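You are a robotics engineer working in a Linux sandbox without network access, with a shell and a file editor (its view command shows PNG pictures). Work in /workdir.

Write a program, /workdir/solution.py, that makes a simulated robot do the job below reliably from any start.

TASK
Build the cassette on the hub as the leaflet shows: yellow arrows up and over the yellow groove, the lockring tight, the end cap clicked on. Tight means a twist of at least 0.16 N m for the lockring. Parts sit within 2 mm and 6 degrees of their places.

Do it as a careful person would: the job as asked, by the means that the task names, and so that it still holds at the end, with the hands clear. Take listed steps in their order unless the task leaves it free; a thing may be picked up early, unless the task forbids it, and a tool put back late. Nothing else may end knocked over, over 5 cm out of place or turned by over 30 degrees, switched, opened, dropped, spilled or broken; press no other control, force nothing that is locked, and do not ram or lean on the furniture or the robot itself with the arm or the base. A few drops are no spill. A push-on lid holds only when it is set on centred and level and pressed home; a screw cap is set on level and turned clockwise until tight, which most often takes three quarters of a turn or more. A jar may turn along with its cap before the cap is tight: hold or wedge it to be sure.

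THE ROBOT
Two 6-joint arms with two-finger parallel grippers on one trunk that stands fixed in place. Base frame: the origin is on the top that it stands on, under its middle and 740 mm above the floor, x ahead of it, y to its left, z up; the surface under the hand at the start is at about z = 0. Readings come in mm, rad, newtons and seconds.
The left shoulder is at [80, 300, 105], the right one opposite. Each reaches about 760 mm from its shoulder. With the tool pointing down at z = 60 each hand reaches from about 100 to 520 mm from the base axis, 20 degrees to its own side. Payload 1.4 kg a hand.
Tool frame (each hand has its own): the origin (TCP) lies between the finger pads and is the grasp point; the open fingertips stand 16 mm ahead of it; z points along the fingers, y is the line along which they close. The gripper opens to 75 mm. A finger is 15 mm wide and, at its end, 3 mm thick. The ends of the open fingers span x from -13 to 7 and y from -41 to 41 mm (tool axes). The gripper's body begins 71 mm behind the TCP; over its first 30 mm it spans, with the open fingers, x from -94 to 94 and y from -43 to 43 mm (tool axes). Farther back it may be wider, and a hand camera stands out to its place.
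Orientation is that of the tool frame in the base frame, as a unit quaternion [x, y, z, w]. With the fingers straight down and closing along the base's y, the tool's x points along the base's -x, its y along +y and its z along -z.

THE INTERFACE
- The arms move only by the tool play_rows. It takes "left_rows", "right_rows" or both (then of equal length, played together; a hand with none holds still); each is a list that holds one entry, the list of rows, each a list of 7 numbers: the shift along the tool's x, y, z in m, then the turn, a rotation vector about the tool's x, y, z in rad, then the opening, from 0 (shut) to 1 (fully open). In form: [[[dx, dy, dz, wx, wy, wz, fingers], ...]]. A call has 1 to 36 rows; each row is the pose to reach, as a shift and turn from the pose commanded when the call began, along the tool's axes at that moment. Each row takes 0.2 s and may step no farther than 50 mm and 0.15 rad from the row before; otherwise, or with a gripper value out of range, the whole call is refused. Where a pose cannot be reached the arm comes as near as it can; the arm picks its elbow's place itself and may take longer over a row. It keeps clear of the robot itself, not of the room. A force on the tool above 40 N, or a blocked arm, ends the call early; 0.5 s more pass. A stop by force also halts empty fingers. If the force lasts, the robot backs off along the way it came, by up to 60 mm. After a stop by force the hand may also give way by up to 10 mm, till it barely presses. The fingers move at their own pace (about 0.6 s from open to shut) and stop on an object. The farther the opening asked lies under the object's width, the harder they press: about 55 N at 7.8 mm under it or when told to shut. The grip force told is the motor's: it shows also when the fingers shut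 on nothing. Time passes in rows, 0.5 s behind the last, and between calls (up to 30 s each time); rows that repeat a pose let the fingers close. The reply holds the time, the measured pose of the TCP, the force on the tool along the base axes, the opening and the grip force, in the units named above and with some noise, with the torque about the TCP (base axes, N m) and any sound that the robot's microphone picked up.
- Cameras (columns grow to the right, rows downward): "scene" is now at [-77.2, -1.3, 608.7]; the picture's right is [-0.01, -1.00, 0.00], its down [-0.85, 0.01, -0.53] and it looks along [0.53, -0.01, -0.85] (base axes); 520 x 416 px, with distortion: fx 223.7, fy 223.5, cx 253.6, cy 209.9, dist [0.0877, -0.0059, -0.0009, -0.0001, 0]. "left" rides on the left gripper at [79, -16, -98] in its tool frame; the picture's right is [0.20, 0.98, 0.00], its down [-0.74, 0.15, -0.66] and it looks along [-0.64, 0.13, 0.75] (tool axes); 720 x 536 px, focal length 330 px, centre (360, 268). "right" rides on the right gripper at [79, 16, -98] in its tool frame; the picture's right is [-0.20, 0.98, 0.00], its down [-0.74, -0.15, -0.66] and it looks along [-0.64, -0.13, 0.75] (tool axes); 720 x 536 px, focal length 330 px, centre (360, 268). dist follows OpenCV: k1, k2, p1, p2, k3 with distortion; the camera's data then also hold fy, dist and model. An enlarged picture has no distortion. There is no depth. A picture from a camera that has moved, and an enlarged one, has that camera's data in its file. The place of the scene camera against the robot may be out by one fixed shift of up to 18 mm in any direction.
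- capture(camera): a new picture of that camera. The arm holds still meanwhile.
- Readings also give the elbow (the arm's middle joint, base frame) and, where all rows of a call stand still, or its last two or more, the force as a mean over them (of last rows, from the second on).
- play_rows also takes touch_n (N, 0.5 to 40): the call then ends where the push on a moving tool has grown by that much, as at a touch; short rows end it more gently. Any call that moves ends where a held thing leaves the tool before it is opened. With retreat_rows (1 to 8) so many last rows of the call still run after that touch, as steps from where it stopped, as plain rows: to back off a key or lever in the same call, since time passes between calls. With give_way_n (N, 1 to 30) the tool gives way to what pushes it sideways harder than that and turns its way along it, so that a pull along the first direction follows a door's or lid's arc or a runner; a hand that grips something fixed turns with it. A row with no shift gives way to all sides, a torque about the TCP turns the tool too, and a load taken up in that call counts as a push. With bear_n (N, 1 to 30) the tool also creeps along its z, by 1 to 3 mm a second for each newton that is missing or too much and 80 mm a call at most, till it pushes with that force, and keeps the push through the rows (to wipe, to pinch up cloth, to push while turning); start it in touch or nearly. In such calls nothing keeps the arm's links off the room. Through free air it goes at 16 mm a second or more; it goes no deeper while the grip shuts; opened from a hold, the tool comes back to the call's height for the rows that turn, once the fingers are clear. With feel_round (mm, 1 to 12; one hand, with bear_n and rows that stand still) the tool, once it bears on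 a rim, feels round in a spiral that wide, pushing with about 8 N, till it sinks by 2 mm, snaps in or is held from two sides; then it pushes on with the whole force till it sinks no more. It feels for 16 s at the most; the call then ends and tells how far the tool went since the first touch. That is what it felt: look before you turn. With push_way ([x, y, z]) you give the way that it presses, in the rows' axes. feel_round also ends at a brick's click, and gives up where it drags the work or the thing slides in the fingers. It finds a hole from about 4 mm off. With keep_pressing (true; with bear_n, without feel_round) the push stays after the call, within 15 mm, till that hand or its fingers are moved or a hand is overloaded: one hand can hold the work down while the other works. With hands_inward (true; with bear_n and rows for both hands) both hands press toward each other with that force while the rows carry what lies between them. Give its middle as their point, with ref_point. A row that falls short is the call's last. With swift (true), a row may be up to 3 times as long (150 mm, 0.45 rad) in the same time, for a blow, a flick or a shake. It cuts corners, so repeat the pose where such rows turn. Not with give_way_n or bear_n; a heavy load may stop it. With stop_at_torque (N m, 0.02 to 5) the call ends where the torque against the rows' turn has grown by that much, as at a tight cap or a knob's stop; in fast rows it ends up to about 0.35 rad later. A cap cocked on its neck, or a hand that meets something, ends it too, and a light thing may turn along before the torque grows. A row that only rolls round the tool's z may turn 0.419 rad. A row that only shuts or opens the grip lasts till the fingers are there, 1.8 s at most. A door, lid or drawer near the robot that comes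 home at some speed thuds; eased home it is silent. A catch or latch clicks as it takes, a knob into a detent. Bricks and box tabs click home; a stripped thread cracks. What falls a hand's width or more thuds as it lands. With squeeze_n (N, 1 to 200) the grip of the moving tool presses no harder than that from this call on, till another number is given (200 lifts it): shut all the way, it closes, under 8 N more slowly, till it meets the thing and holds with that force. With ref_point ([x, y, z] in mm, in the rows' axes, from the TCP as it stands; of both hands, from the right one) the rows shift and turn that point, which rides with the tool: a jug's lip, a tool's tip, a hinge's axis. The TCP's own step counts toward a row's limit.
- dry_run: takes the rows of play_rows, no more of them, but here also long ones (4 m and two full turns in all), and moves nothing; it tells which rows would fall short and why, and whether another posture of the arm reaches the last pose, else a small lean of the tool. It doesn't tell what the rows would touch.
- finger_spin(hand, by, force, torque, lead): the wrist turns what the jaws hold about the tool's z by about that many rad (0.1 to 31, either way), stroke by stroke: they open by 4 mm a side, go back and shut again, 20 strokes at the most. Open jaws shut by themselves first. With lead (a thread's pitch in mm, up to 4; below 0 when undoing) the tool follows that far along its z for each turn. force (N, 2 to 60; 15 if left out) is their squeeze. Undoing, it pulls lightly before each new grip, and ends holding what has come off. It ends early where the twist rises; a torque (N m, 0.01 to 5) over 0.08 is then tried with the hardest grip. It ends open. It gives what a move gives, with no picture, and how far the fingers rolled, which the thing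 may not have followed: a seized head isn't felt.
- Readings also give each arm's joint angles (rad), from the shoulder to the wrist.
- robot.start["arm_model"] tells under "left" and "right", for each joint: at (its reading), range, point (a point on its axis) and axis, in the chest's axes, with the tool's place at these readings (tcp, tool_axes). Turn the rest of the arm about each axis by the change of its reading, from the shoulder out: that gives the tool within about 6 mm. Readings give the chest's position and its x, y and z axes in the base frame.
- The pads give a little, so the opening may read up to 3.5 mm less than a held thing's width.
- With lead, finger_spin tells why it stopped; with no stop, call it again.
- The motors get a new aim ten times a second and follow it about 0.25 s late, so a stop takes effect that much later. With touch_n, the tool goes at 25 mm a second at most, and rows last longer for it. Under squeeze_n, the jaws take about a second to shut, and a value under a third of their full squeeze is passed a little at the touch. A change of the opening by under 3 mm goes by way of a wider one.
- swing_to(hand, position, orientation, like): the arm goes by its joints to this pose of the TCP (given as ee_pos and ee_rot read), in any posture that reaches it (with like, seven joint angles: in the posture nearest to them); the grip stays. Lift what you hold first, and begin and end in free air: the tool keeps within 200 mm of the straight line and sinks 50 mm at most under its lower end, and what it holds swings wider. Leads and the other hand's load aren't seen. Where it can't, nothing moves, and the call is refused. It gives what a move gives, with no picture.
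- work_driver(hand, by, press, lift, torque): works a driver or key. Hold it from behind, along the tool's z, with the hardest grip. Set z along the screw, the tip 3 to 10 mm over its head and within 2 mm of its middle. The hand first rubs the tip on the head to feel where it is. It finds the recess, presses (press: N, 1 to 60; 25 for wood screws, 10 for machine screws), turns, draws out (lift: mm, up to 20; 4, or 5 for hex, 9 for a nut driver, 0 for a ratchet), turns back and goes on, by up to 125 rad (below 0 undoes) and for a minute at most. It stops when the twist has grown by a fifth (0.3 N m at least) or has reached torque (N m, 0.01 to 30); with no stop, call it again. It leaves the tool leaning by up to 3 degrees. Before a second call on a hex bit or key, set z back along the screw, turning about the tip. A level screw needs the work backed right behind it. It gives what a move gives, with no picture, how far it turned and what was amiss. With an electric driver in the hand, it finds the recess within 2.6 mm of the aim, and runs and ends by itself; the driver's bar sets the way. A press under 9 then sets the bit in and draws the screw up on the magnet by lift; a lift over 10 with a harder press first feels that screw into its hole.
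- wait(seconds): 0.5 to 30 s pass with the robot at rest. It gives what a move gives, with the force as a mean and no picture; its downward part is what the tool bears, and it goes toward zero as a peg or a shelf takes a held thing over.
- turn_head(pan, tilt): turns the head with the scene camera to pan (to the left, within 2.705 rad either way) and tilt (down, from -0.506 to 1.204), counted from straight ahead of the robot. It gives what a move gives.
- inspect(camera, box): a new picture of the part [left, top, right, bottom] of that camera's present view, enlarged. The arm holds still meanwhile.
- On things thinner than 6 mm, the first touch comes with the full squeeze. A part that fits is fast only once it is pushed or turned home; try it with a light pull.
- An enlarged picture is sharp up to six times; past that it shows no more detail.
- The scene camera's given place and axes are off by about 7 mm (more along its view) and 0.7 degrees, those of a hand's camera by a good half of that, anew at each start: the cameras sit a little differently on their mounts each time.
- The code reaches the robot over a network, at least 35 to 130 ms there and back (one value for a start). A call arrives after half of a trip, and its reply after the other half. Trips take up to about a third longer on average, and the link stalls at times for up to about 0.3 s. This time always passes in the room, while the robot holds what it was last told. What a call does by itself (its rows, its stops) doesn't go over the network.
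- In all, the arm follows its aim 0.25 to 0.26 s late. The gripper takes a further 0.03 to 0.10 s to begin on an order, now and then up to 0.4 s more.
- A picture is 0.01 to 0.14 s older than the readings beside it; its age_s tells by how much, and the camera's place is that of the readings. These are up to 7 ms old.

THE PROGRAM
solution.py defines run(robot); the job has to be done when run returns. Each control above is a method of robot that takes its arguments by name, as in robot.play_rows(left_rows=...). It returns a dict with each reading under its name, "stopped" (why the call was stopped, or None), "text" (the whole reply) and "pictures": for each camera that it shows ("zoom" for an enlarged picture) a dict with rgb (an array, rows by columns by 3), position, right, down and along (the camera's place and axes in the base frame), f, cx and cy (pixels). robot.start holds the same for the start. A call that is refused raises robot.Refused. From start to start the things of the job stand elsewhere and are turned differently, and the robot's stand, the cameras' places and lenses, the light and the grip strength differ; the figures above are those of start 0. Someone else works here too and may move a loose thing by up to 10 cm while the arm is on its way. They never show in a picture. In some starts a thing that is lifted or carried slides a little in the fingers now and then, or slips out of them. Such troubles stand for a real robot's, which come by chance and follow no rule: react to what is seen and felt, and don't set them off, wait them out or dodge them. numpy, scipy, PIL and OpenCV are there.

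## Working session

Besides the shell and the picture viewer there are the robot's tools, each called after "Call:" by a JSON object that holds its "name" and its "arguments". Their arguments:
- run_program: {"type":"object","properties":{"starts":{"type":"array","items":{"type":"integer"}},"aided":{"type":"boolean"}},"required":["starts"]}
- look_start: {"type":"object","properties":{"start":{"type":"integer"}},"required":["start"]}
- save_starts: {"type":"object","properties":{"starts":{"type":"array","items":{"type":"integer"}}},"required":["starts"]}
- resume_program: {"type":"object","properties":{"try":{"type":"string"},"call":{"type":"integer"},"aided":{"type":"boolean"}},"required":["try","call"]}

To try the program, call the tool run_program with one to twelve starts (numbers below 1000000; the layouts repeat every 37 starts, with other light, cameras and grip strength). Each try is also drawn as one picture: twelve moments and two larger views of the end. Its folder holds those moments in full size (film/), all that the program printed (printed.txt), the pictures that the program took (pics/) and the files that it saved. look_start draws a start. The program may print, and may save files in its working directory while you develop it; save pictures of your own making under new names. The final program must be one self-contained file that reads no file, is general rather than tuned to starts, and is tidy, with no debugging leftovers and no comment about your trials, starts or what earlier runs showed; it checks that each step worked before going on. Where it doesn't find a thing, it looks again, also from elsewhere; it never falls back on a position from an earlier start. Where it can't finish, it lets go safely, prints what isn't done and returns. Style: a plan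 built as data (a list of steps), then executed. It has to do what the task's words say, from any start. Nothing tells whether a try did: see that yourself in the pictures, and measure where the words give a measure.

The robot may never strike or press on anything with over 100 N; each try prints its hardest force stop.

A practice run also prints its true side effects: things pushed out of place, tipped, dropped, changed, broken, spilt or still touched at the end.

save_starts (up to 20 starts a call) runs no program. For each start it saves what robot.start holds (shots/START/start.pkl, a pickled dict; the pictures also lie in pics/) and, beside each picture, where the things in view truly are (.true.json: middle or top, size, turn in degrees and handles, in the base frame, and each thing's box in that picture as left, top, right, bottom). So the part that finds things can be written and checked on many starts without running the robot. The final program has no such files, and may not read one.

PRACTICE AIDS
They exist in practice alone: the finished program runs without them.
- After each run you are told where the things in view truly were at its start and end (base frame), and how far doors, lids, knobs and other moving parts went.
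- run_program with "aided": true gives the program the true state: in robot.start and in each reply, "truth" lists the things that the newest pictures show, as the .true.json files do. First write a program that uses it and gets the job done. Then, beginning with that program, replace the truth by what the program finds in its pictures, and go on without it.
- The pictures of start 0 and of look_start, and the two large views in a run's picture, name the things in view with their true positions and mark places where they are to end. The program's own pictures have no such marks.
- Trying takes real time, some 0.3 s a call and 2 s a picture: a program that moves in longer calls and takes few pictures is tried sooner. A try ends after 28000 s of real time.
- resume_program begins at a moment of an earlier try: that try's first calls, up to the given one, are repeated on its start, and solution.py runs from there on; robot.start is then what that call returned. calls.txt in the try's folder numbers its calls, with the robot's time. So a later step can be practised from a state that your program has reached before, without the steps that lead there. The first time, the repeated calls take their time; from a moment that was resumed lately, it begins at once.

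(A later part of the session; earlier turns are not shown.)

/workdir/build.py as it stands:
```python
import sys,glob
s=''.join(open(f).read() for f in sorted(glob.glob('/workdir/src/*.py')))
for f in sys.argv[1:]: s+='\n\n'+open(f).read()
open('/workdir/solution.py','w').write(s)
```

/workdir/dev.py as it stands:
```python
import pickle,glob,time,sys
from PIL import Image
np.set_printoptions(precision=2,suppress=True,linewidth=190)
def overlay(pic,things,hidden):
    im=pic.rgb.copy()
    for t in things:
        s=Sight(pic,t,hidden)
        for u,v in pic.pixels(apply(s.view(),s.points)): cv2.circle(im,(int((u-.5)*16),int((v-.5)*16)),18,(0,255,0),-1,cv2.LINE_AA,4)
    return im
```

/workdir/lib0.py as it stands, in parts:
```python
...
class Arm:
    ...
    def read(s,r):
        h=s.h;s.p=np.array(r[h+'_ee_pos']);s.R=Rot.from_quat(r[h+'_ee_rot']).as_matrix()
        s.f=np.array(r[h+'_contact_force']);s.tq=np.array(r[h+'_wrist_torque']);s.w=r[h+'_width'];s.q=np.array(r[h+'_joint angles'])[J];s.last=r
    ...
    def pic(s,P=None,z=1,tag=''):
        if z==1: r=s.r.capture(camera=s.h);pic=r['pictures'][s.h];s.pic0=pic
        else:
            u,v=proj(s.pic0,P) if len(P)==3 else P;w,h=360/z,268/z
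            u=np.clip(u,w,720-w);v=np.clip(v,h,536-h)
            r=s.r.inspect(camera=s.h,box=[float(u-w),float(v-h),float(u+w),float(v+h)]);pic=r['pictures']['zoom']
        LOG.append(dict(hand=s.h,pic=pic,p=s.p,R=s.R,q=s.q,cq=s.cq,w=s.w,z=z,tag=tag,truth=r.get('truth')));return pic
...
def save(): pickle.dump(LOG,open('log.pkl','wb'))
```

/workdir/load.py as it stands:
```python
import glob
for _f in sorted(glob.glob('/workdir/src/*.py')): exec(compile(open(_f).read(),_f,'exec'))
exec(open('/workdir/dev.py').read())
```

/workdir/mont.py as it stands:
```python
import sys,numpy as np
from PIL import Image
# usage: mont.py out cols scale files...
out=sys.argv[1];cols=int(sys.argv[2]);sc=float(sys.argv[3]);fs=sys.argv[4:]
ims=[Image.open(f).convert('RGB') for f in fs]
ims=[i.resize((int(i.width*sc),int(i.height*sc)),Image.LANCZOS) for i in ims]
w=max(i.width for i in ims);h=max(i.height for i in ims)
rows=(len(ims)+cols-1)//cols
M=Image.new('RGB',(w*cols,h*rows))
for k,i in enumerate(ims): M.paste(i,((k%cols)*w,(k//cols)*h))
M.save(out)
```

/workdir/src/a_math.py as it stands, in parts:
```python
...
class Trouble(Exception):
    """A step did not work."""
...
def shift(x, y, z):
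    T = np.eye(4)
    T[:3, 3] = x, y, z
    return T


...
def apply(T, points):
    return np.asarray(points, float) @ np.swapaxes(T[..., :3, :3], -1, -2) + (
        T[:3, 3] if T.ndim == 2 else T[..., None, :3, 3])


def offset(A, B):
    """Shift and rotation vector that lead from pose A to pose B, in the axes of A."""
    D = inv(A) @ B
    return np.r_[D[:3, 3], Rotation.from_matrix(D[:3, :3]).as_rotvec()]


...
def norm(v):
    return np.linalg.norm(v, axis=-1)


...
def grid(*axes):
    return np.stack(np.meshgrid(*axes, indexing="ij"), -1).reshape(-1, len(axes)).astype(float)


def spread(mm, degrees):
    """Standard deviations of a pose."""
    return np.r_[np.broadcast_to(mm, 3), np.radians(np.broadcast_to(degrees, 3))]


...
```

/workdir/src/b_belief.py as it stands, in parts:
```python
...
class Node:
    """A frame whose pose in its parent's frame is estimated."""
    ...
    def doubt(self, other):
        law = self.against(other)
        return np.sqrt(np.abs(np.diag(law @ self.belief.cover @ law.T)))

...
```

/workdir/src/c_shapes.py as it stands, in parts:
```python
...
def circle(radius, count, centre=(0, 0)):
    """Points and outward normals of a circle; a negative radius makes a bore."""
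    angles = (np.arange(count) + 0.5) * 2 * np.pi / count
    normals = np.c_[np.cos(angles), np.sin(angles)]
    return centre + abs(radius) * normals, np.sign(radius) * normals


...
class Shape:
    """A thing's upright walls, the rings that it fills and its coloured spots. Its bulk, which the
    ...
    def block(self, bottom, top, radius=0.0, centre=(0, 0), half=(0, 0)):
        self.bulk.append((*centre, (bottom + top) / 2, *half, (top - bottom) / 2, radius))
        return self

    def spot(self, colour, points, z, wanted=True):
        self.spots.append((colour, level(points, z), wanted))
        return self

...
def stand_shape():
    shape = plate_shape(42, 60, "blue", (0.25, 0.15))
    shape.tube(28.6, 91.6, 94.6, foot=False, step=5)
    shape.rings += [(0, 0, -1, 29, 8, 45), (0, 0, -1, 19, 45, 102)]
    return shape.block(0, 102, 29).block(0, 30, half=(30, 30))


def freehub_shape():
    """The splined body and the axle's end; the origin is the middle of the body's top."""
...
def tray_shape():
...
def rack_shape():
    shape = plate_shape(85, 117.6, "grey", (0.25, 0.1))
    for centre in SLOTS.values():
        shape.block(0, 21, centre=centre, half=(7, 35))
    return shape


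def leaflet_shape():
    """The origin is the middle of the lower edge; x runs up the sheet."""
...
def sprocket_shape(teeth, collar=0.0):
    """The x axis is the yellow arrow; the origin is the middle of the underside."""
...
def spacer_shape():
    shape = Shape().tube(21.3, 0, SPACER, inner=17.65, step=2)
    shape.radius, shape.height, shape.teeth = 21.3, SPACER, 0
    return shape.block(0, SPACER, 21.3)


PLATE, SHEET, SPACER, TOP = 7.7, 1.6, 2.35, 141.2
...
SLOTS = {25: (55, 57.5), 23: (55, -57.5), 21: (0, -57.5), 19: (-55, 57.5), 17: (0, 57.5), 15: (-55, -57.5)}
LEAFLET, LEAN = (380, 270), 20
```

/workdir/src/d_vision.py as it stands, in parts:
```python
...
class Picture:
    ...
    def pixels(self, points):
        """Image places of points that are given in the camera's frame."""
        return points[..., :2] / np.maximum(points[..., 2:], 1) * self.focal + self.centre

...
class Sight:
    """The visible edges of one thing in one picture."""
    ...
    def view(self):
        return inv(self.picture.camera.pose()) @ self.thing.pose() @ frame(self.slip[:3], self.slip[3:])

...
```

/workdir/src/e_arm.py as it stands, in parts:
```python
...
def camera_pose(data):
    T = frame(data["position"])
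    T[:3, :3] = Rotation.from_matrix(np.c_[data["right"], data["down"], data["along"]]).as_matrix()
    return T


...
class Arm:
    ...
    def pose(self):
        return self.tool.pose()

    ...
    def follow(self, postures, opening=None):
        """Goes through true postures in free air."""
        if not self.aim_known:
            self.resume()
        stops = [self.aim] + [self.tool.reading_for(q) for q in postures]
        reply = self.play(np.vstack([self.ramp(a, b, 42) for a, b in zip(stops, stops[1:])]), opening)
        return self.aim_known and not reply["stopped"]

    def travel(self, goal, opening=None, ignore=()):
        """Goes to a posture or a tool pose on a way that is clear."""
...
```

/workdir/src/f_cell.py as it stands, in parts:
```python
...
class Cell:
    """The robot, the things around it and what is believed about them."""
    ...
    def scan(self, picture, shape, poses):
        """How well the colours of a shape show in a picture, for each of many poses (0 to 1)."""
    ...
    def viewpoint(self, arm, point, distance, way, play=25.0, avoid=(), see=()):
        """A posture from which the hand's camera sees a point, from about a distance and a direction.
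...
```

View /workdir/pics/m.png

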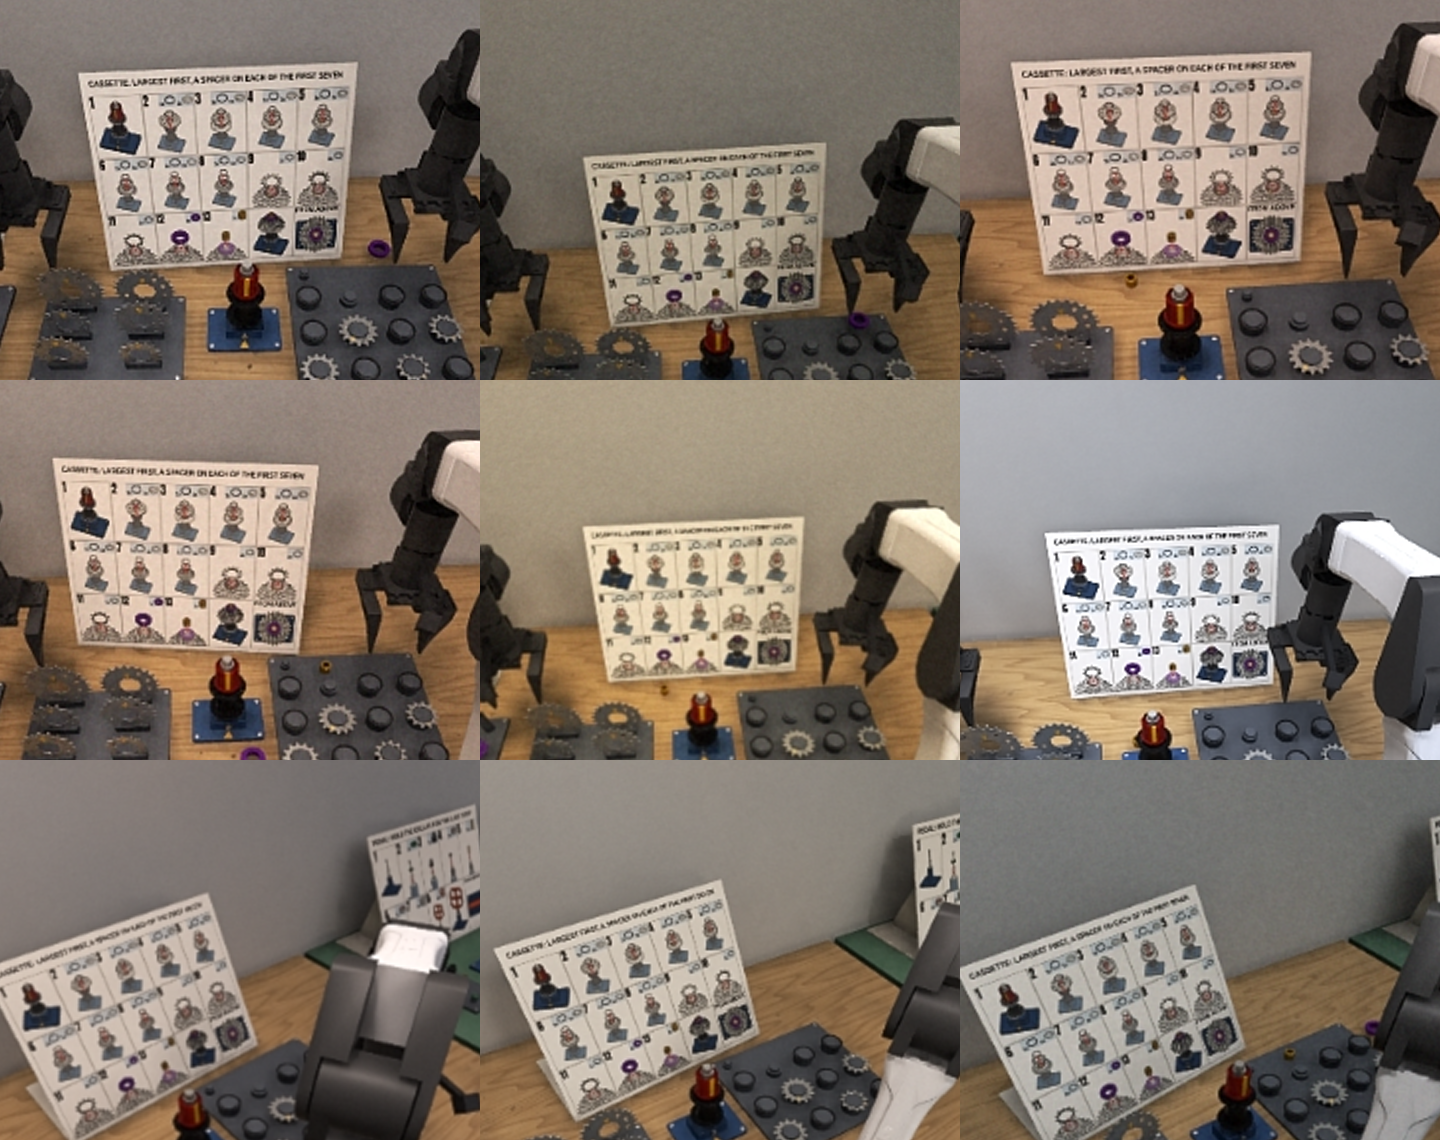

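```bash
cd /workdir; cat > t.py <<'E'
exec(open('load.py').read())
from scipy.optimize import least_squares
C={0:[(79,73),(358,62),(341,260),(110,269)],1:[(583-480,157),(827-480,143),(821-480,310),(611-480,325)],2:[(1011-960,62),(1311-960,52),(1301-960,262),(1044-960,275)],3:[(53,459-380),(319,465-380),(298,654-380),(78,650-380)],5:[(584-480,526-380),(804-480,517-380),(797-480,671-380),(607-480,682-380)],9:[(1045-960,532-380),(1279-960,525-380),(1273-960,685-380),(1070-960,698-380)]}
for k,c in C.items():
    d=pickle.load(open(f'/tmp/sc{k}.pkl','rb'));V=inv(camera_pose(d))
    def f(x):
        P=apply(V@shift(x[0],x[1],2)@rz(x[2])@ry(x[3]-90),[(x[5],x[4]/2,0),(x[5],-x[4]/2,0),(0,-x[4]/2,0),(0,x[4]/2,0)])
        return (P[:,:2]/P[:,2:]*d['f']+[d['cx'],d['cy']]-np.array(c)-[280,60]).ravel()
    s=least_squares(f,[500,0,0,20,380,270]);print(k,s.x,np.abs(s.fun).max())
E
python t.py
```

```text
0 [509.11  -8.75   2.77  30.36 426.72 305.69] 1.0761716428649493
1 [494.35 -61.89   2.68  31.71 428.63 303.64] 1.2665955010619996
2 [545.01 -33.42  -0.38  31.07 424.38 303.46] 0.38132999004619705
3 [504.46  50.67  -4.25  30.82 419.45 304.86] 1.2902879259289648
5 [520.38 -21.54   2.04  33.66 430.71 305.81] 0.13792495669838445
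9 [528.42 -58.67  -2.85  31.19 427.65 306.02] 0.9394318337946004
```

```bash
cd /workdir; sed -i 's/LEAFLET, LEAN = (380, 270), 20/LEAFLET, LEAN = (426, 305), 31/' src/c_shapes.py; python - <<'E'
s=open('src/c_shapes.py').read()
s=s.replace('''    shape.rings += [(0, 0, -1, 29, 8, 45)''','''    shape.spot("red", circle(13, 10)[0], 125)
    shape.rings += [(0, 0, -1, 29, 8, 45)''')
open('src/c_shapes.py','w').write(s)
E
cat > src/g_survey.py <<'E'


# -------------------------------------------------------------------------------------- survey

PARKED = np.array([-1.9, 0.15, 1.35, 0.85, 1.57, 0])
ON_TRAY = {"14": ((-24, 35), 148), "13": ((-96, 105), 171), "12": ((-24, -105), 194), "11": ((-96, -35), 217)}
SPACER_POSTS = [(-24, 105), (48, 105), (-96, 35), (-24, -35), (48, -35), (-96, -105), (48, -105)]


class Survey(Cell):
    """Finds the fixtures and calibrates the arms on them."""

    def open_view(self):
        """Lifts both hands, calibrates their cameras on the fingers and turns the arms aside."""
        for arm in self.arms:
            raised = np.r_[arm.tool.q[0], -0.35, 1.35, 1.15, 1.57, 0]
            if not arm.follow([np.r_[arm.tool.q[0], -0.2, arm.tool.q[2:]], raised], FULL_OPENING):
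                raise Trouble(f"the {arm.name} arm cannot be raised")
            for stop in (np.r_[PARKED[0], raised[1:]], PARKED):
                tips = apply(arm.pose(), (0, 0, -8))
                self.fit([self.picture(arm.camera, tips, 42)], [arm.fingers], {arm.fingers: 0.5})
                if not arm.follow([stop]):
                    raise Trouble(f"the {arm.name} arm cannot be turned aside")
            if arm.camera.doubt(arm.tool)[2] > 1.5:
                raise Trouble(f"the {arm.name} camera does not see its fingers")

    def locate(self, picture, name, shape, xs, ys, yaws, tilt=0.0, sigma=(8, 2)):
        places = grid(xs, ys, yaws)
        poses = rz(places[:, 2]) @ ry(tilt)
        poses[:, :2, 3] = places[:, :2]
        scores = np.concatenate([self.scan(picture, shape, part) for part in np.array_split(poses, 1 + len(poses) // 4000)])
        if scores.max() < 0.12:
            raise Trouble(f"the {name} is not in sight")
        base = Node(self.belief, self.table, poses[scores.argmax()] @ ry(-tilt), spread((sigma[0] * 2, sigma[0] * 2, 0.15), (0, 0, sigma[1] * 2)))
        return self.add(name, shape, base, ry(tilt), spread(0, 0))

    def find_fixtures(self):
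        for pan in (None, 0.0, -0.7, 0.7):
            if pan is not None:
                self.robot.turn_head(pan=pan, tilt=0.95)
            try:
                self.stand = self.locate(self.picture(self.scene), "hub", stand_shape(),
                                         np.arange(100, 620, 6), np.arange(-700, 700, 6), [0])
                break
            except Trouble:
                continue
        else:
            raise Trouble("the hub is not in sight")
        x, y = self.stand.pose()[:2, 3]
        self.hub = self.add("freehub", freehub_shape(), self.stand, shift(0, 0, TOP), spread(0.3, (0.05, 0.05, 0.3)))
        self.robot.turn_head(pan=float(np.arctan2(y, x + 60)), tilt=float(np.arctan2(560, np.hypot(x + 100, y))))
        picture, span = self.picture(self.scene, (x + 70, y, 70), 340), np.arange(-80, 81, 5)
        self.tray = self.locate(picture, "tray", tray_shape(), x + span, y - 230 + span, np.arange(-12, 13, 3))
        self.rack = self.locate(picture, "rack", rack_shape(), x + span, y + 230 + span, np.arange(-12, 13, 3))
        self.leaflet = self.locate(picture, "leaflet", leaflet_shape(), x + 170 + 1.5 * span, y + 2 * span,
                                   np.arange(-21, 22, 3), LEAN - 90)
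        self.fixtures = [self.stand, self.hub, self.tray, self.rack]
        self.lay_out()
        self.fit([picture], self.fixtures + [self.leaflet])

    def lay_out(self):
        """Expects the parts in their holders, and keeps the arms off the neighbours' work."""
        self.parts = {}
        for teeth, (x, y) in SLOTS.items():
            shape = sprocket_shape(teeth)
            place = shift(x + SHEET / 2, y, 8.2 + shape.radius) @ ry(-90)
            self.parts[str(teeth)] = self.add(f"{teeth}-tooth sprocket", shape, self.rack, place, spread((0.5, 1, 0.7), (0.3, 1, 2)))
        lying = spread((0.7, 0.7, 0.1), (0.1, 0.1, 3))
        for key, (post, yaw) in ON_TRAY.items():
            shape = sprocket_shape(int(key), SPACER if int(key) < 13 else 0)
            self.parts[key] = self.add(f"{key}-tooth sprocket", shape, self.tray, shift(*post, 24) @ rz(yaw), lying)
        for k, post in enumerate(SPACER_POSTS, 1):
            self.parts[f"s{k}"] = self.add(f"spacer {k}", spacer_shape(), self.tray, shift(*post, 24), lying * [1, 1, 1, 1, 1, 0])
        for plate, way, gap in ((self.rack, 1, 150), (self.tray, -1, 330)):
            shape = Shape().block(0, 135, centre=(200, way * (gap + 400)), half=(290, 400))
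            shape.block(0, 330, centre=(400, way * (gap + 460)), half=(220, 400))
            self.add("next work place", shape, plate, np.eye(4), spread(0, 0))

    def calibrate(self):
        """Looks at the fixtures with each hand from several sides."""
        for arm in self.arms:
            plate = self.tray if arm is self.right else self.rack
            views = [(self.stand, 260, (-0.4, -0.4, 1)), (plate, 260, (-0.5, 0.1, 1)), (self.hub, 190, (-0.1, -0.7, 1)),
                     (self.hub, 190, (-0.6, 0.1, 1))]
            good = 0
            for thing, distance, way in views:
                point = apply(thing.pose(), (0, 0, 70 if thing is self.stand else 0))
                try:
                    arm.travel(self.viewpoint(arm, point, distance, np.multiply(way, (1, arm.side, 1))))
                except Trouble:
                    continue
                good += self.fit([self.picture(arm.camera)], self.fixtures, {thing: 0.35})
                if thing is self.hub:
                    self.fit([self.picture(arm.camera, apply(thing.pose(), (0, 0, -15)), 40)], [self.hub, self.stand], {thing: 0.35})
            if good < 2:
                raise Trouble(f"the {arm.name} camera does not make out the fixtures")
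            arm.travel(np.r_[-0.6, PARKED[1:]])
E
cat > devlog.py <<'E'
import pickle,os,time,sys
from PIL import Image
np.set_printoptions(precision=2,suppress=True,linewidth=190)
class Spy:
    def __init__(s,r,n=0): s.r=r;s.start=r.start;s.n=n;s.Refused=r.Refused;s.log=[];s.pics=[]
    def __getattr__(s,k):
        def f(**a):
            s.n+=1;t=time.time();rep=getattr(s.r,k)(**a)
            s.log.append((s.n,k,a,{x:v for x,v in rep.items() if x!='pictures'},time.time()-t))
            for p in rep.get('pictures',{}).values(): s.lastpic=(s.n,p)
            if rep.get('stopped'): note('STOPPED',k,rep['stopped'])
            if k!='inspect':
                for l in rep['text'].split('\n'):
                    if ':' not in l[:24] or 'sound' in l or 'heard' in l: note('  text:',l[:300])
            return rep
        return f
SPY=None;LOGF=None;QUIET=True
def note(*a):
    global LOGF
    if LOGF is None: LOGF=open('dev.txt','w')
    print(SPY.n if SPY else '',*a,file=LOGF,flush=True)
class Pk(pickle.Pickler):
    def persistent_id(s,o):
        if isinstance(o,Spy): return 'ROBOT'
        if isinstance(o,type) and globals().get(o.__name__) is o and o.__module__==Spy.__module__: return o.__name__
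        if isinstance(o,Picture): return 'PIC'
class Un(pickle.Unpickler):
    def persistent_load(s,k): return SPY if k=='ROBOT' else None if k=='PIC' else globals()[k]
def dump(o,f):
    with open(f,'wb') as h: Pk(h).dump(o)
def undump(f): return Un(open(f,'rb')).load()
def overlay(pic,things,hidden):
    im=pic.rgb.copy()
    for t in things:
        s=Sight(pic,t,hidden)
        for u,v in pic.pixels(apply(s.view(),s.points)): cv2.circle(im,(int((u-.5)*16),int((v-.5)*16)),18,(0,255,0),-1,cv2.LINE_AA,4)
    return im
_fit=Cell.fit;_picture=Cell.picture
def picture(self,*a,**k):
    p=_picture(self,*a,**k);p.n=SPY.n;p.data={x:v for x,v in SPY.lastpic[1].items() if x!='rgb'};return p
def fit(self,pictures,things,least=None):
    t=time.time();os.makedirs('fit',exist_ok=True);tag=f'fit/{pictures[-1].n:04d}'
    while os.path.exists(tag+'.pkl'): tag+='b'
    dump((self,[(p.n,p.data,p.camera) for p in pictures],things,least),tag+'.pkl')
    cam=pictures[0].camera;before=[inv(cam.pose())@x.pose() for x in things]
    ok=_fit(self,pictures,things,least)
    note('fit',[p.camera.name+'x%.1f'%(p.focal/p.camera.focal) for p in pictures],'OK' if ok else 'REJECTED',' '.join('%s q%.2f d%.1f/%.1f'%(x.name[:9],self.quality[x],norm(offset(b,inv(cam.pose())@x.pose())[:3]),np.degrees(norm(offset(b,inv(cam.pose())@x.pose())[3:]))) for x,b in zip(things,before) if self.quality[x]),'t%.1f'%(time.time()-t))
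    Image.fromarray(np.hstack([cv2.resize(overlay(p,things,self.hidden),(720,536)) for p in pictures])).save(tag+'.jpg',quality=88)
    return ok
Cell.fit=fit;Cell.picture=picture
def spy(robot,n=0):
    global SPY
    SPY=Spy(robot,n);return SPY
def finish(): pickle.dump(SPY.log,open('calls.pkl','wb'))
def status(j):
    for a in j.arms: note(a.name,'off',np.degrees(a.tool.value[:6]),'sag',np.degrees(a.tool.value[6:12]),'rest',np.degrees(a.tool.value[12:]),'sd',np.degrees(np.sqrt(np.diag(j.belief.cover)[a.tool.rows][:6])))
    for t in j.fixtures+[j.leaflet]: note(t.name,t.pose()[:3,3],np.degrees(offset(np.eye(4),t.pose())[3:]))
E
cat > x1.py <<'E'
def run(robot):
    j=Survey(spy(robot));t=time.time()
    try:
        j.open_view();j.find_fixtures();status(j);j.calibrate();status(j);dump(j,f'ck{SPY.n}.pkl')
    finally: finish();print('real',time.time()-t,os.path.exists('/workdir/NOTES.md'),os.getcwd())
E
cat > load.py <<'E'
import glob
for _f in sorted(glob.glob('/workdir/src/*.py'))+['/workdir/devlog.py']: exec(compile(open(_f).read(),_f,'exec'))
E
python build.py devlog.py x1.py
```

```text
(no output)
```

Call:
{"name": "run_program", "arguments": {"starts": [0,12]}}

```text
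start 0: the program ran to its end; ended at 72 s after 37 calls; force stops 0; side effects: none; picture: runs/014_start0/film.png
truly, at the start (base frame, mm): twenty-five tooth sprocket middle [387.0, 243.0, 61.0], turned 90.0 degrees; cassette spacer middle [256.0, -210.0, 25.0], turned -90.0 degrees; twenty-three tooth sprocket middle [388.0, 128.0, 57.0], turned 90.0 degrees; cassette spacer middle [256.0, -350.0, 25.0], turned -90.0 degrees; twenty-one tooth sprocket middle [333.0, 128.0, 53.0], turned 90.0 degrees; cassette spacer middle [328.0, -140.0, 25.0], turned -90.0 degrees; nineteen tooth sprocket middle [278.0, 243.0, 49.0], turned 90.0 degrees; cassette spacer middle [328.0, -280.0, 25.0], turned -90.0 degrees; seventeen tooth sprocket middle [333.0, 243.0, 44.0], turned 90.0 degrees; cassette spacer middle [400.0, -140.0, 25.0], turned -90.0 degrees; fifteen tooth sprocket middle [278.0, 128.0, 40.0], turned 90.0 degrees; cassette spacer middle [400.0, -280.0, 25.0], turned -90.0 degrees; fourteen tooth sprocket middle [328.0, -210.0, 25.0], turned -122.0 degrees; cassette spacer middle [400.0, -350.0, 25.0], turned -90.0 degrees; thirteen tooth sprocket middle [256.0, -140.0, 25.0], turned -99.0 degrees; twelve tooth sprocket middle [328.0, -350.0, 26.0], turned -76.0 degrees
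truly, at the end (base frame, mm): twenty-five tooth sprocket middle [387.0, 243.0, 61.0], turned 90.0 degrees; cassette spacer middle [256.0, -210.0, 25.0], turned -90.0 degrees; twenty-three tooth sprocket middle [388.0, 128.0, 57.0], turned 90.0 degrees; cassette spacer middle [256.0, -350.0, 25.0], turned -90.0 degrees; twenty-one tooth sprocket middle [333.0, 128.0, 53.0], turned 90.0 degrees; cassette spacer middle [328.0, -140.0, 25.0], turned -90.0 degrees; nineteen tooth sprocket middle [278.0, 243.0, 49.0], turned 90.0 degrees; cassette spacer middle [328.0, -280.0, 25.0], turned -90.0 degrees; seventeen tooth sprocket middle [333.0, 243.0, 44.0], turned 90.0 degrees; cassette spacer middle [400.0, -140.0, 25.0], turned -90.0 degrees; fifteen tooth sprocket middle [278.0, 128.0, 40.0], turned 90.0 degrees; cassette spacer middle [400.0, -280.0, 25.0], turned -90.0 degrees; fourteen tooth sprocket middle [328.0, -210.0, 25.0], turned -122.0 degrees; cassette spacer middle [400.0, -350.0, 25.0], turned -90.0 degrees; thirteen tooth sprocket middle [256.0, -140.0, 25.0], turned -99.0 degrees; twelve tooth sprocket middle [328.0, -350.0, 26.0], turned -76.0 degrees
real 94.96718764305115 True /workdir/runs/014_start0

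start 12: the program ran to its end; ended at 77 s after 38 calls; force stops 0; side effects: none; picture: runs/014_start12/film.png
truly, at the start (base frame, mm): twenty-five tooth sprocket middle [237.0, -107.0, 61.0], turned 90.0 degrees; cassette spacer middle [106.0, -560.0, 25.0], turned -90.0 degrees; twenty-three tooth sprocket middle [238.0, -222.0, 57.0], turned 90.0 degrees; cassette spacer middle [106.0, -700.0, 25.0], turned -90.0 degrees; twenty-one tooth sprocket middle [183.0, -222.0, 53.0], turned 90.0 degrees; cassette spacer middle [178.0, -490.0, 25.0], turned -90.0 degrees; nineteen tooth sprocket middle [128.0, -107.0, 49.0], turned 90.0 degrees; cassette spacer middle [178.0, -630.0, 25.0], turned -90.0 degrees; seventeen tooth sprocket middle [183.0, -107.0, 44.0], turned 90.0 degrees; cassette spacer middle [250.0, -490.0, 25.0], turned -90.0 degrees; fifteen tooth sprocket middle [128.0, -222.0, 40.0], turned 90.0 degrees; cassette spacer middle [250.0, -630.0, 25.0], turned -90.0 degrees; fourteen tooth sprocket middle [178.0, -560.0, 25.0], turned -122.0 degrees; cassette spacer middle [250.0, -700.0, 25.0], turned -90.0 degrees; thirteen tooth sprocket middle [106.0, -490.0, 25.0], turned -99.0 degrees; twelve tooth sprocket middle [178.0, -700.0, 26.0], turned -76.0 degrees
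truly, at the end (base frame, mm): twenty-five tooth sprocket middle [237.0, -107.0, 61.0], turned 90.0 degrees; cassette spacer middle [106.0, -560.0, 25.0], turned -90.0 degrees; twenty-three tooth sprocket middle [238.0, -222.0, 57.0], turned 90.0 degrees; cassette spacer middle [106.0, -700.0, 25.0], turned -90.0 degrees; twenty-one tooth sprocket middle [183.0, -222.0, 53.0], turned 90.0 degrees; cassette spacer middle [178.0, -490.0, 25.0], turned -90.0 degrees; nineteen tooth sprocket middle [128.0, -107.0, 49.0], turned 90.0 degrees; cassette spacer middle [178.0, -630.0, 25.0], turned -90.0 degrees; seventeen tooth sprocket middle [183.0, -107.0, 44.0], turned 90.0 degrees; fifteen tooth sprocket middle [128.0, -222.0, 40.0], turned 90.0 degrees; cassette spacer middle [250.0, -630.0, 25.0], turned -90.0 degrees; fourteen tooth sprocket middle [178.0, -560.0, 25.0], turned -122.0 degrees; cassette spacer middle [250.0, -700.0, 25.0], turned -90.0 degrees; thirteen tooth sprocket middle [106.0, -490.0, 25.0], turned -99.0 degrees; twelve tooth sprocket middle [178.0, -700.0, 26.0], turned -76.0 degrees; eleven tooth sprocket middle [106.0, -630.0, 26.0], turned -53.0 degrees
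real 102.80675840377808 True /workdir/runs/014_start12
```

```bash
cd /workdir; ls -d runs/01[4-9]*; cat runs/01[45]*/dev.txt
```

```text
runs/014_start0
runs/014_start12
2   text: right joints allow a turn about the tool's z of: [2.094, -2.094]
3 fit ['rightx2.4'] OK right fin q0.83 d4.1/0.4 t0.1
4   text: right joints allow a turn about the tool's z of: [2.094, -2.094]
5 fit ['rightx2.3'] OK right fin q0.85 d0.0/0.1 t0.0
6   text: right joints allow a turn about the tool's z of: [2.094, -2.094]
8   text: left joints allow a turn about the tool's z of: [2.094, -2.094]
9 fit ['leftx2.3'] OK left fing q0.84 d3.4/0.2 t0.1
10   text: left joints allow a turn about the tool's z of: [2.094, -2.094]
11 fit ['leftx2.3'] OK left fing q0.84 d0.0/0.0 t0.0
12   text: left joints allow a turn about the tool's z of: [2.094, -2.094]
15 fit ['scenex2.0'] OK hub q0.77 d8.0/0.4 freehub q0.62 d7.7/0.4 tray q0.70 d8.8/0.4 rack q0.57 d10.9/2.4 leaflet q0.71 d11.7/2.4 t0.8
15 right off [0. 0. 0. 0. 0. 0.] sag [0. 0. 0. 0. 0. 0.] rest [0. 0. 0. 0. 0. 0.] sd [1.5 1.5 1.5 2.5 2.5 2.5]
15 left off [0. 0. 0. 0. 0. 0.] sag [0. 0. 0. 0. 0. 0.] rest [0. 0. 0. 0. 0. 0.] sd [1.5 1.5 1.5 2.5 2.5 2.5]
15 hub [360.91 -35.88   0.41] [0.   0.   0.11]
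15 freehub [360.95 -35.81 141.65] [0.   0.01 0.11]
15 tray [ 365.93 -251.15    0.4 ] [0.   0.   0.12]
15 rack [342.26 177.43   0.41] [ 0.    0.   -0.69]
15 leaflet [510.69 -11.43   0.39] [  1.83 -58.98   3.24]
16   text: right joints allow a turn about the tool's z of: [1.222, -2.967]
17 fit ['rightx1.0'] OK hub q0.60 d14.6/1.1 freehub q0.71 d14.7/1.1 tray q0.71 d14.2/1.1 t0.7
18   text: right joints allow a turn about the tool's z of: [1.745, -2.443]
19 fit ['rightx1.0'] OK hub q0.61 d4.6/0.5 tray q0.69 d3.9/0.5 t0.3
20   text: right joints allow a turn about the tool's z of: [0.873, -3.316]
21 fit ['rightx1.0'] OK hub q0.65 d2.6/0.4 freehub q0.67 d2.5/0.4 tray q0.82 d2.4/0.3 rack q0.32 d3.1/0.4 t0.7
22 fit ['rightx3.7'] OK freehub q0.66 d0.7/0.2 hub q0.59 d0.4/0.2 t0.1
23   text: right joints allow a turn about the tool's z of: [0.349, -3.84]
24 fit ['rightx1.0'] OK hub q0.70 d2.0/0.2 freehub q0.66 d1.8/0.2 tray q0.77 d1.5/0.2 t0.4
25 fit ['rightx3.4'] OK freehub q0.63 d0.4/0.1 hub q0.48 d0.2/0.1 t0.2
26   text: right joints allow a turn about the tool's z of: [2.094, -2.094]
27   text: left joints allow a turn about the tool's z of: [3.84, -0.524]
28 fit ['leftx1.0'] OK hub q0.64 d9.7/5.5 freehub q0.66 d5.8/5.5 tray q0.59 d10.7/5.5 rack q0.34 d17.2/5.6 t0.8
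29   text: left joints allow a turn about the tool's z of: [4.363, -0.175]
30 fit ['leftx1.0'] OK rack q0.67 d3.4/0.6 t0.3
31   text: left joints allow a turn about the tool's z of: [3.665, -0.524]
32 fit ['leftx1.0'] OK hub q0.61 d2.5/0.6 freehub q0.63 d2.8/0.6 tray q0.65 d4.5/0.6 rack q0.21 d0.7/0.5 t0.5
33 fit ['leftx3.9'] OK freehub q0.61 d0.3/0.0 hub q0.55 d0.3/0.0 t0.2
34   text: left joints allow a turn about the tool's z of: [3.84, -0.349]
35 fit ['leftx1.0'] OK hub q0.64 d2.7/0.5 freehub q0.59 d2.9/0.5 tray q0.73 d4.4/0.5 rack q0.32 d0.9/0.5 t0.3
36 fit ['leftx3.9'] OK freehub q0.61 d0.4/0.0 hub q0.52 d0.4/0.0 t0.1
37   text: left joints allow a turn about the tool's z of: [2.094, -2.094]
37 right off [-0.07  0.71 -0.5   0.57  0.6   0.35] sag [ 0.   -0.04  0.07  0.08 -0.3   0.  ] rest [ 0.  0.  0. -0.  0. -0.] sd [0.24 0.58 0.91 0.46 0.27 0.33]
37 left off [ 2.05  0.11  0.13 -2.35  3.36 -1.84] sag [ 0.   -0.07  0.07  0.1  -0.1   0.  ] rest [ 0.  0. -0.  0.  0.  0.] sd [0.24 0.53 0.91 0.61 0.33 0.33]
37 hub [350.05 -30.46   1.13] [ 0.    0.02 -0.67]
37 freehub [350.25 -30.43 142.23] [ 0.01  0.01 -0.67]
37 tray [ 351.44 -245.81    1.21] [ 0.    0.02 -0.72]
37 rack [333.79 183.39   1.2 ] [ 0.    0.02 -1.45]
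37 leaflet [499.97  -7.51   1.12] [  1.41 -58.97   2.49]
2   text: right joints allow a turn about the tool's z of: [2.094, -2.094]
3 fit ['rightx2.3'] OK right fin q0.84 d10.2/0.2 t0.1
4   text: right joints allow a turn about the tool's z of: [2.094, -2.094]
5 fit ['rightx2.5'] OK right fin q0.77 d0.1/0.1 t0.0
6   text: right joints allow a turn about the tool's z of: [2.094, -2.094]
8   text: left joints allow a turn about the tool's z of: [2.094, -2.094]
9 fit ['leftx2.3'] OK left fing q0.69 d9.3/0.5 t0.1
10   text: left joints allow a turn about the tool's z of: [2.094, -2.094]
11 fit ['leftx2.2'] OK left fing q0.76 d0.1/0.2 t0.0
12   text: left joints allow a turn about the tool's z of: [2.094, -2.094]
15 fit ['scenex2.3'] OK hub q0.66 d13.0/0.5 freehub q0.63 d13.0/0.5 tray q0.52 d17.2/2.6 rack q0.23 d18.6/5.9 leaflet q0.42 d17.2/2.2 t0.5
15 right off [0. 0. 0. 0. 0. 0.] sag [0. 0. 0. 0. 0. 0.] rest [0. 0. 0. 0. 0. 0.] sd [1.5 1.5 1.5 2.5 2.5 2.5]
15 left off [0. 0. 0. 0. 0. 0.] sag [0. 0. 0. 0. 0. 0.] rest [0. 0. 0. 0. 0. 0.] sd [1.5 1.5 1.5 2.5 2.5 2.5]
15 hub [ 198.35 -365.83    0.52] [-0.   0.   0.7]
15 freehub [ 198.39 -365.83  141.76] [0.  0.  0.7]
15 tray [ 204.73 -580.86    0.53] [-0.    0.    0.65]
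15 rack [ 265.28 -227.8     0.51] [ -0.     0.   -14.63]
15 leaflet [ 392.46 -508.86    0.51] [  0.54 -59.     0.96]
16   text: right joints allow a turn about the tool's z of: [4.363, -0.349]
17 fit ['rightx1.0'] OK hub q0.54 d21.7/5.3 freehub q0.56 d16.8/5.3 tray q0.63 d30.0/5.3 rack q0.26 d22.0/5.3 t0.7
18   text: right joints allow a turn about the tool's z of: [3.491, -0.698]
19 fit ['rightx1.0'] OK hub q0.58 d10.1/1.3 tray q0.55 d13.4/1.3 rack q0.11 d8.4/1.3 t0.5
20   text: right joints allow a turn about the tool's z of: [4.014, -0.524]
21 fit ['rightx1.0'] OK hub q0.58 d1.2/0.5 freehub q0.60 d0.9/0.5 rack q0.22 d2.1/0.5 t0.4
22 fit ['rightx2.9'] OK freehub q0.54 d0.9/0.1 hub q0.47 d0.9/0.1 t0.2
23   text: right joints allow a turn about the tool's z of: [2.793, -1.222]
24 fit ['rightx1.0'] OK hub q0.63 d1.7/0.3 freehub q0.54 d1.0/0.3 tray q0.70 d1.6/0.3 rack q0.18 d1.9/0.3 t0.5
25 fit ['rightx3.1'] OK freehub q0.58 d0.1/0.1 hub q0.53 d0.2/0.1 t0.2
26   text: right joints allow a turn about the tool's z of: [2.094, -2.094]
27   text: left joints allow a turn about the tool's z of: [3.665, -0.349]
28   text: left joints allow a turn about the tool's z of: [0.349, -0.349]
29 fit ['leftx1.0'] OK hub q0.64 d26.1/2.6 freehub q0.65 d22.7/2.6 tray q0.69 d34.2/2.6 rack q0.31 d21.9/2.5 t0.7
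30   text: left joints allow a turn about the tool's z of: [3.84, -0.175]
31 fit ['leftx1.0'] REJECTED hub q0.80 d0.0/0.0 rack q0.11 d0.0/0.0 t0.3
32   text: left joints allow a turn about the tool's z of: [0.175, -0.175]
33 fit ['leftx1.0'] OK hub q0.67 d4.2/0.6 freehub q0.64 d3.9/0.6 tray q0.66 d6.6/0.7 rack q0.33 d2.8/0.6 t0.6
34 fit ['leftx3.7'] OK freehub q0.61 d0.4/0.0 hub q0.49 d0.3/0.0 t0.2
35   text: left joints allow a turn about the tool's z of: [3.665, -0.524]
36 fit ['leftx1.0'] OK hub q0.57 d1.8/0.1 freehub q0.67 d1.6/0.1 tray q0.66 d1.7/0.1 rack q0.35 d1.9/0.1 t0.4
37 fit ['leftx3.7'] OK freehub q0.60 d0.4/0.0 hub q0.42 d0.4/0.0 t0.2
38   text: left joints allow a turn about the tool's z of: [2.094, -2.094]
38 right off [-0.35 -1.29 -0.34 -2.37 -2.38 -2.29] sag [ 0.    0.2   0.   -0.14  0.05  0.  ] rest [ 0.    0.   -0.    0.01  0.   -0.01] sd [0.41 0.32 0.87 0.52 0.29 0.43]
38 left off [-0.81  0.27  0.95  0.3   1.35 -0.58] sag [ 0.   -0.04  0.08  0.17  0.01  0.  ] rest [-0.  0. -0. -0. -0. -0.] sd [0.19 0.86 0.97 0.79 0.4  0.38]
38 hub [ 209.28 -375.63    1.68] [-0.    0.01  0.9 ]
38 freehub [ 209.41 -375.65  142.96] [ 0.01 -0.01  0.9 ]
38 tray [ 216.38 -590.78    1.76] [-0.    0.01  0.75]
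38 rack [ 276.53 -236.94    1.66] [ -0.     0.01 -14.48]
38 leaflet [ 403.45 -519.37    1.68] [  0.6  -58.99   1.07]
```

```bash
cd /workdir; python mont.py pics/m.png 3 0.85 runs/014_start12/fit/00{15,17,22,29,33,34}.jpg runs/014_start0/fit/00{15,30,33}.jpg; python - <<'E'
import pickle
L=pickle.load(open('/workdir/runs/014_start0/calls.pkl','rb'))
print([(k[:4],round(t,1),len(list(a.values())[0][0]) if k=='play_rows' else '') for n,k,a,r,t in L]);print(L[3][3]['text'])
E
sed -i "s/if ':' not in l\[:24\] or/if (':' not in l[:24] and 'allow a turn' not in l) or/" devlog.py
```

```text
[('swin', 0.8, ''), ('play', 3.2, 15), ('insp', 0.9, ''), ('play', 3.5, 18), ('insp', 3.7, ''), ('play', 2.2, 9), ('swin', 0.8, ''), ('play', 2.8, 14), ('insp', 1.3, ''), ('play', 3.6, 18), ('insp', 1.0, ''), ('play', 2.1, 9), ('insp', 1.6, ''), ('turn', 1.2, ''), ('insp', 1.1, ''), ('play', 6.6, 29), ('insp', 1.7, ''), ('play', 2.6, 8), ('insp', 1.6, ''), ('play', 3.0, 12), ('insp', 1.5, ''), ('insp', 1.6, ''), ('play', 2.4, 10), ('insp', 1.3, ''), ('insp', 1.5, ''), ('play', 3.8, 18), ('play', 6.3, 35), ('insp', 1.4, ''), ('play', 2.2, 9), ('insp', 1.1, ''), ('play', 2.4, 11), ('insp', 1.6, ''), ('insp', 1.7, ''), ('play', 2.7, 10), ('insp', 1.4, ''), ('insp', 1.4, ''), ('play', 4.8, 23)]
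clock: 9.0
left_ee_pos: [397.6, 298.1, 111.9]
left_ee_rot: [-0.002, 1.0, -0.002, -0.011]
left_contact_force: [-0.3, -0.6, 0.3]
left_wrist_torque: [-0.01, -0.04, -0.05]
left_width: 75.0
left_gripper_force: 0.0
left_joint angles: [0.002, 0.45, 0.0, 1.328, 1.386, 1.567, 0.009]
left_elbow: [195.1, 300.0, 342.9]
right_ee_pos: [-29.6, -566.6, 368.6]
right_ee_rot: [0.714, 0.513, -0.386, 0.277]
right_contact_force: [1.3, 0.4, -0.4]
right_wrist_torque: [-0.02, 0.05, 0.0]
right_width: 75.0
right_gripper_force: 0.0
right_joint angles: [-1.895, -0.344, 0.0, 1.34, 1.154, 1.573, 0.0]
right_elbow: [81.9, -235.2, 353.9]
right joints allow a turn about the tool's z of: [2.094, -2.094]
chest position: [-0.2, -0.0, 105.1]
chest axes: [[1.0, 0.0, 0.0], [0.0, 1.0, 0.0], [0.0, 0.0, 1.0]]
head pan, tilt: [-0.016, 1.012]
```

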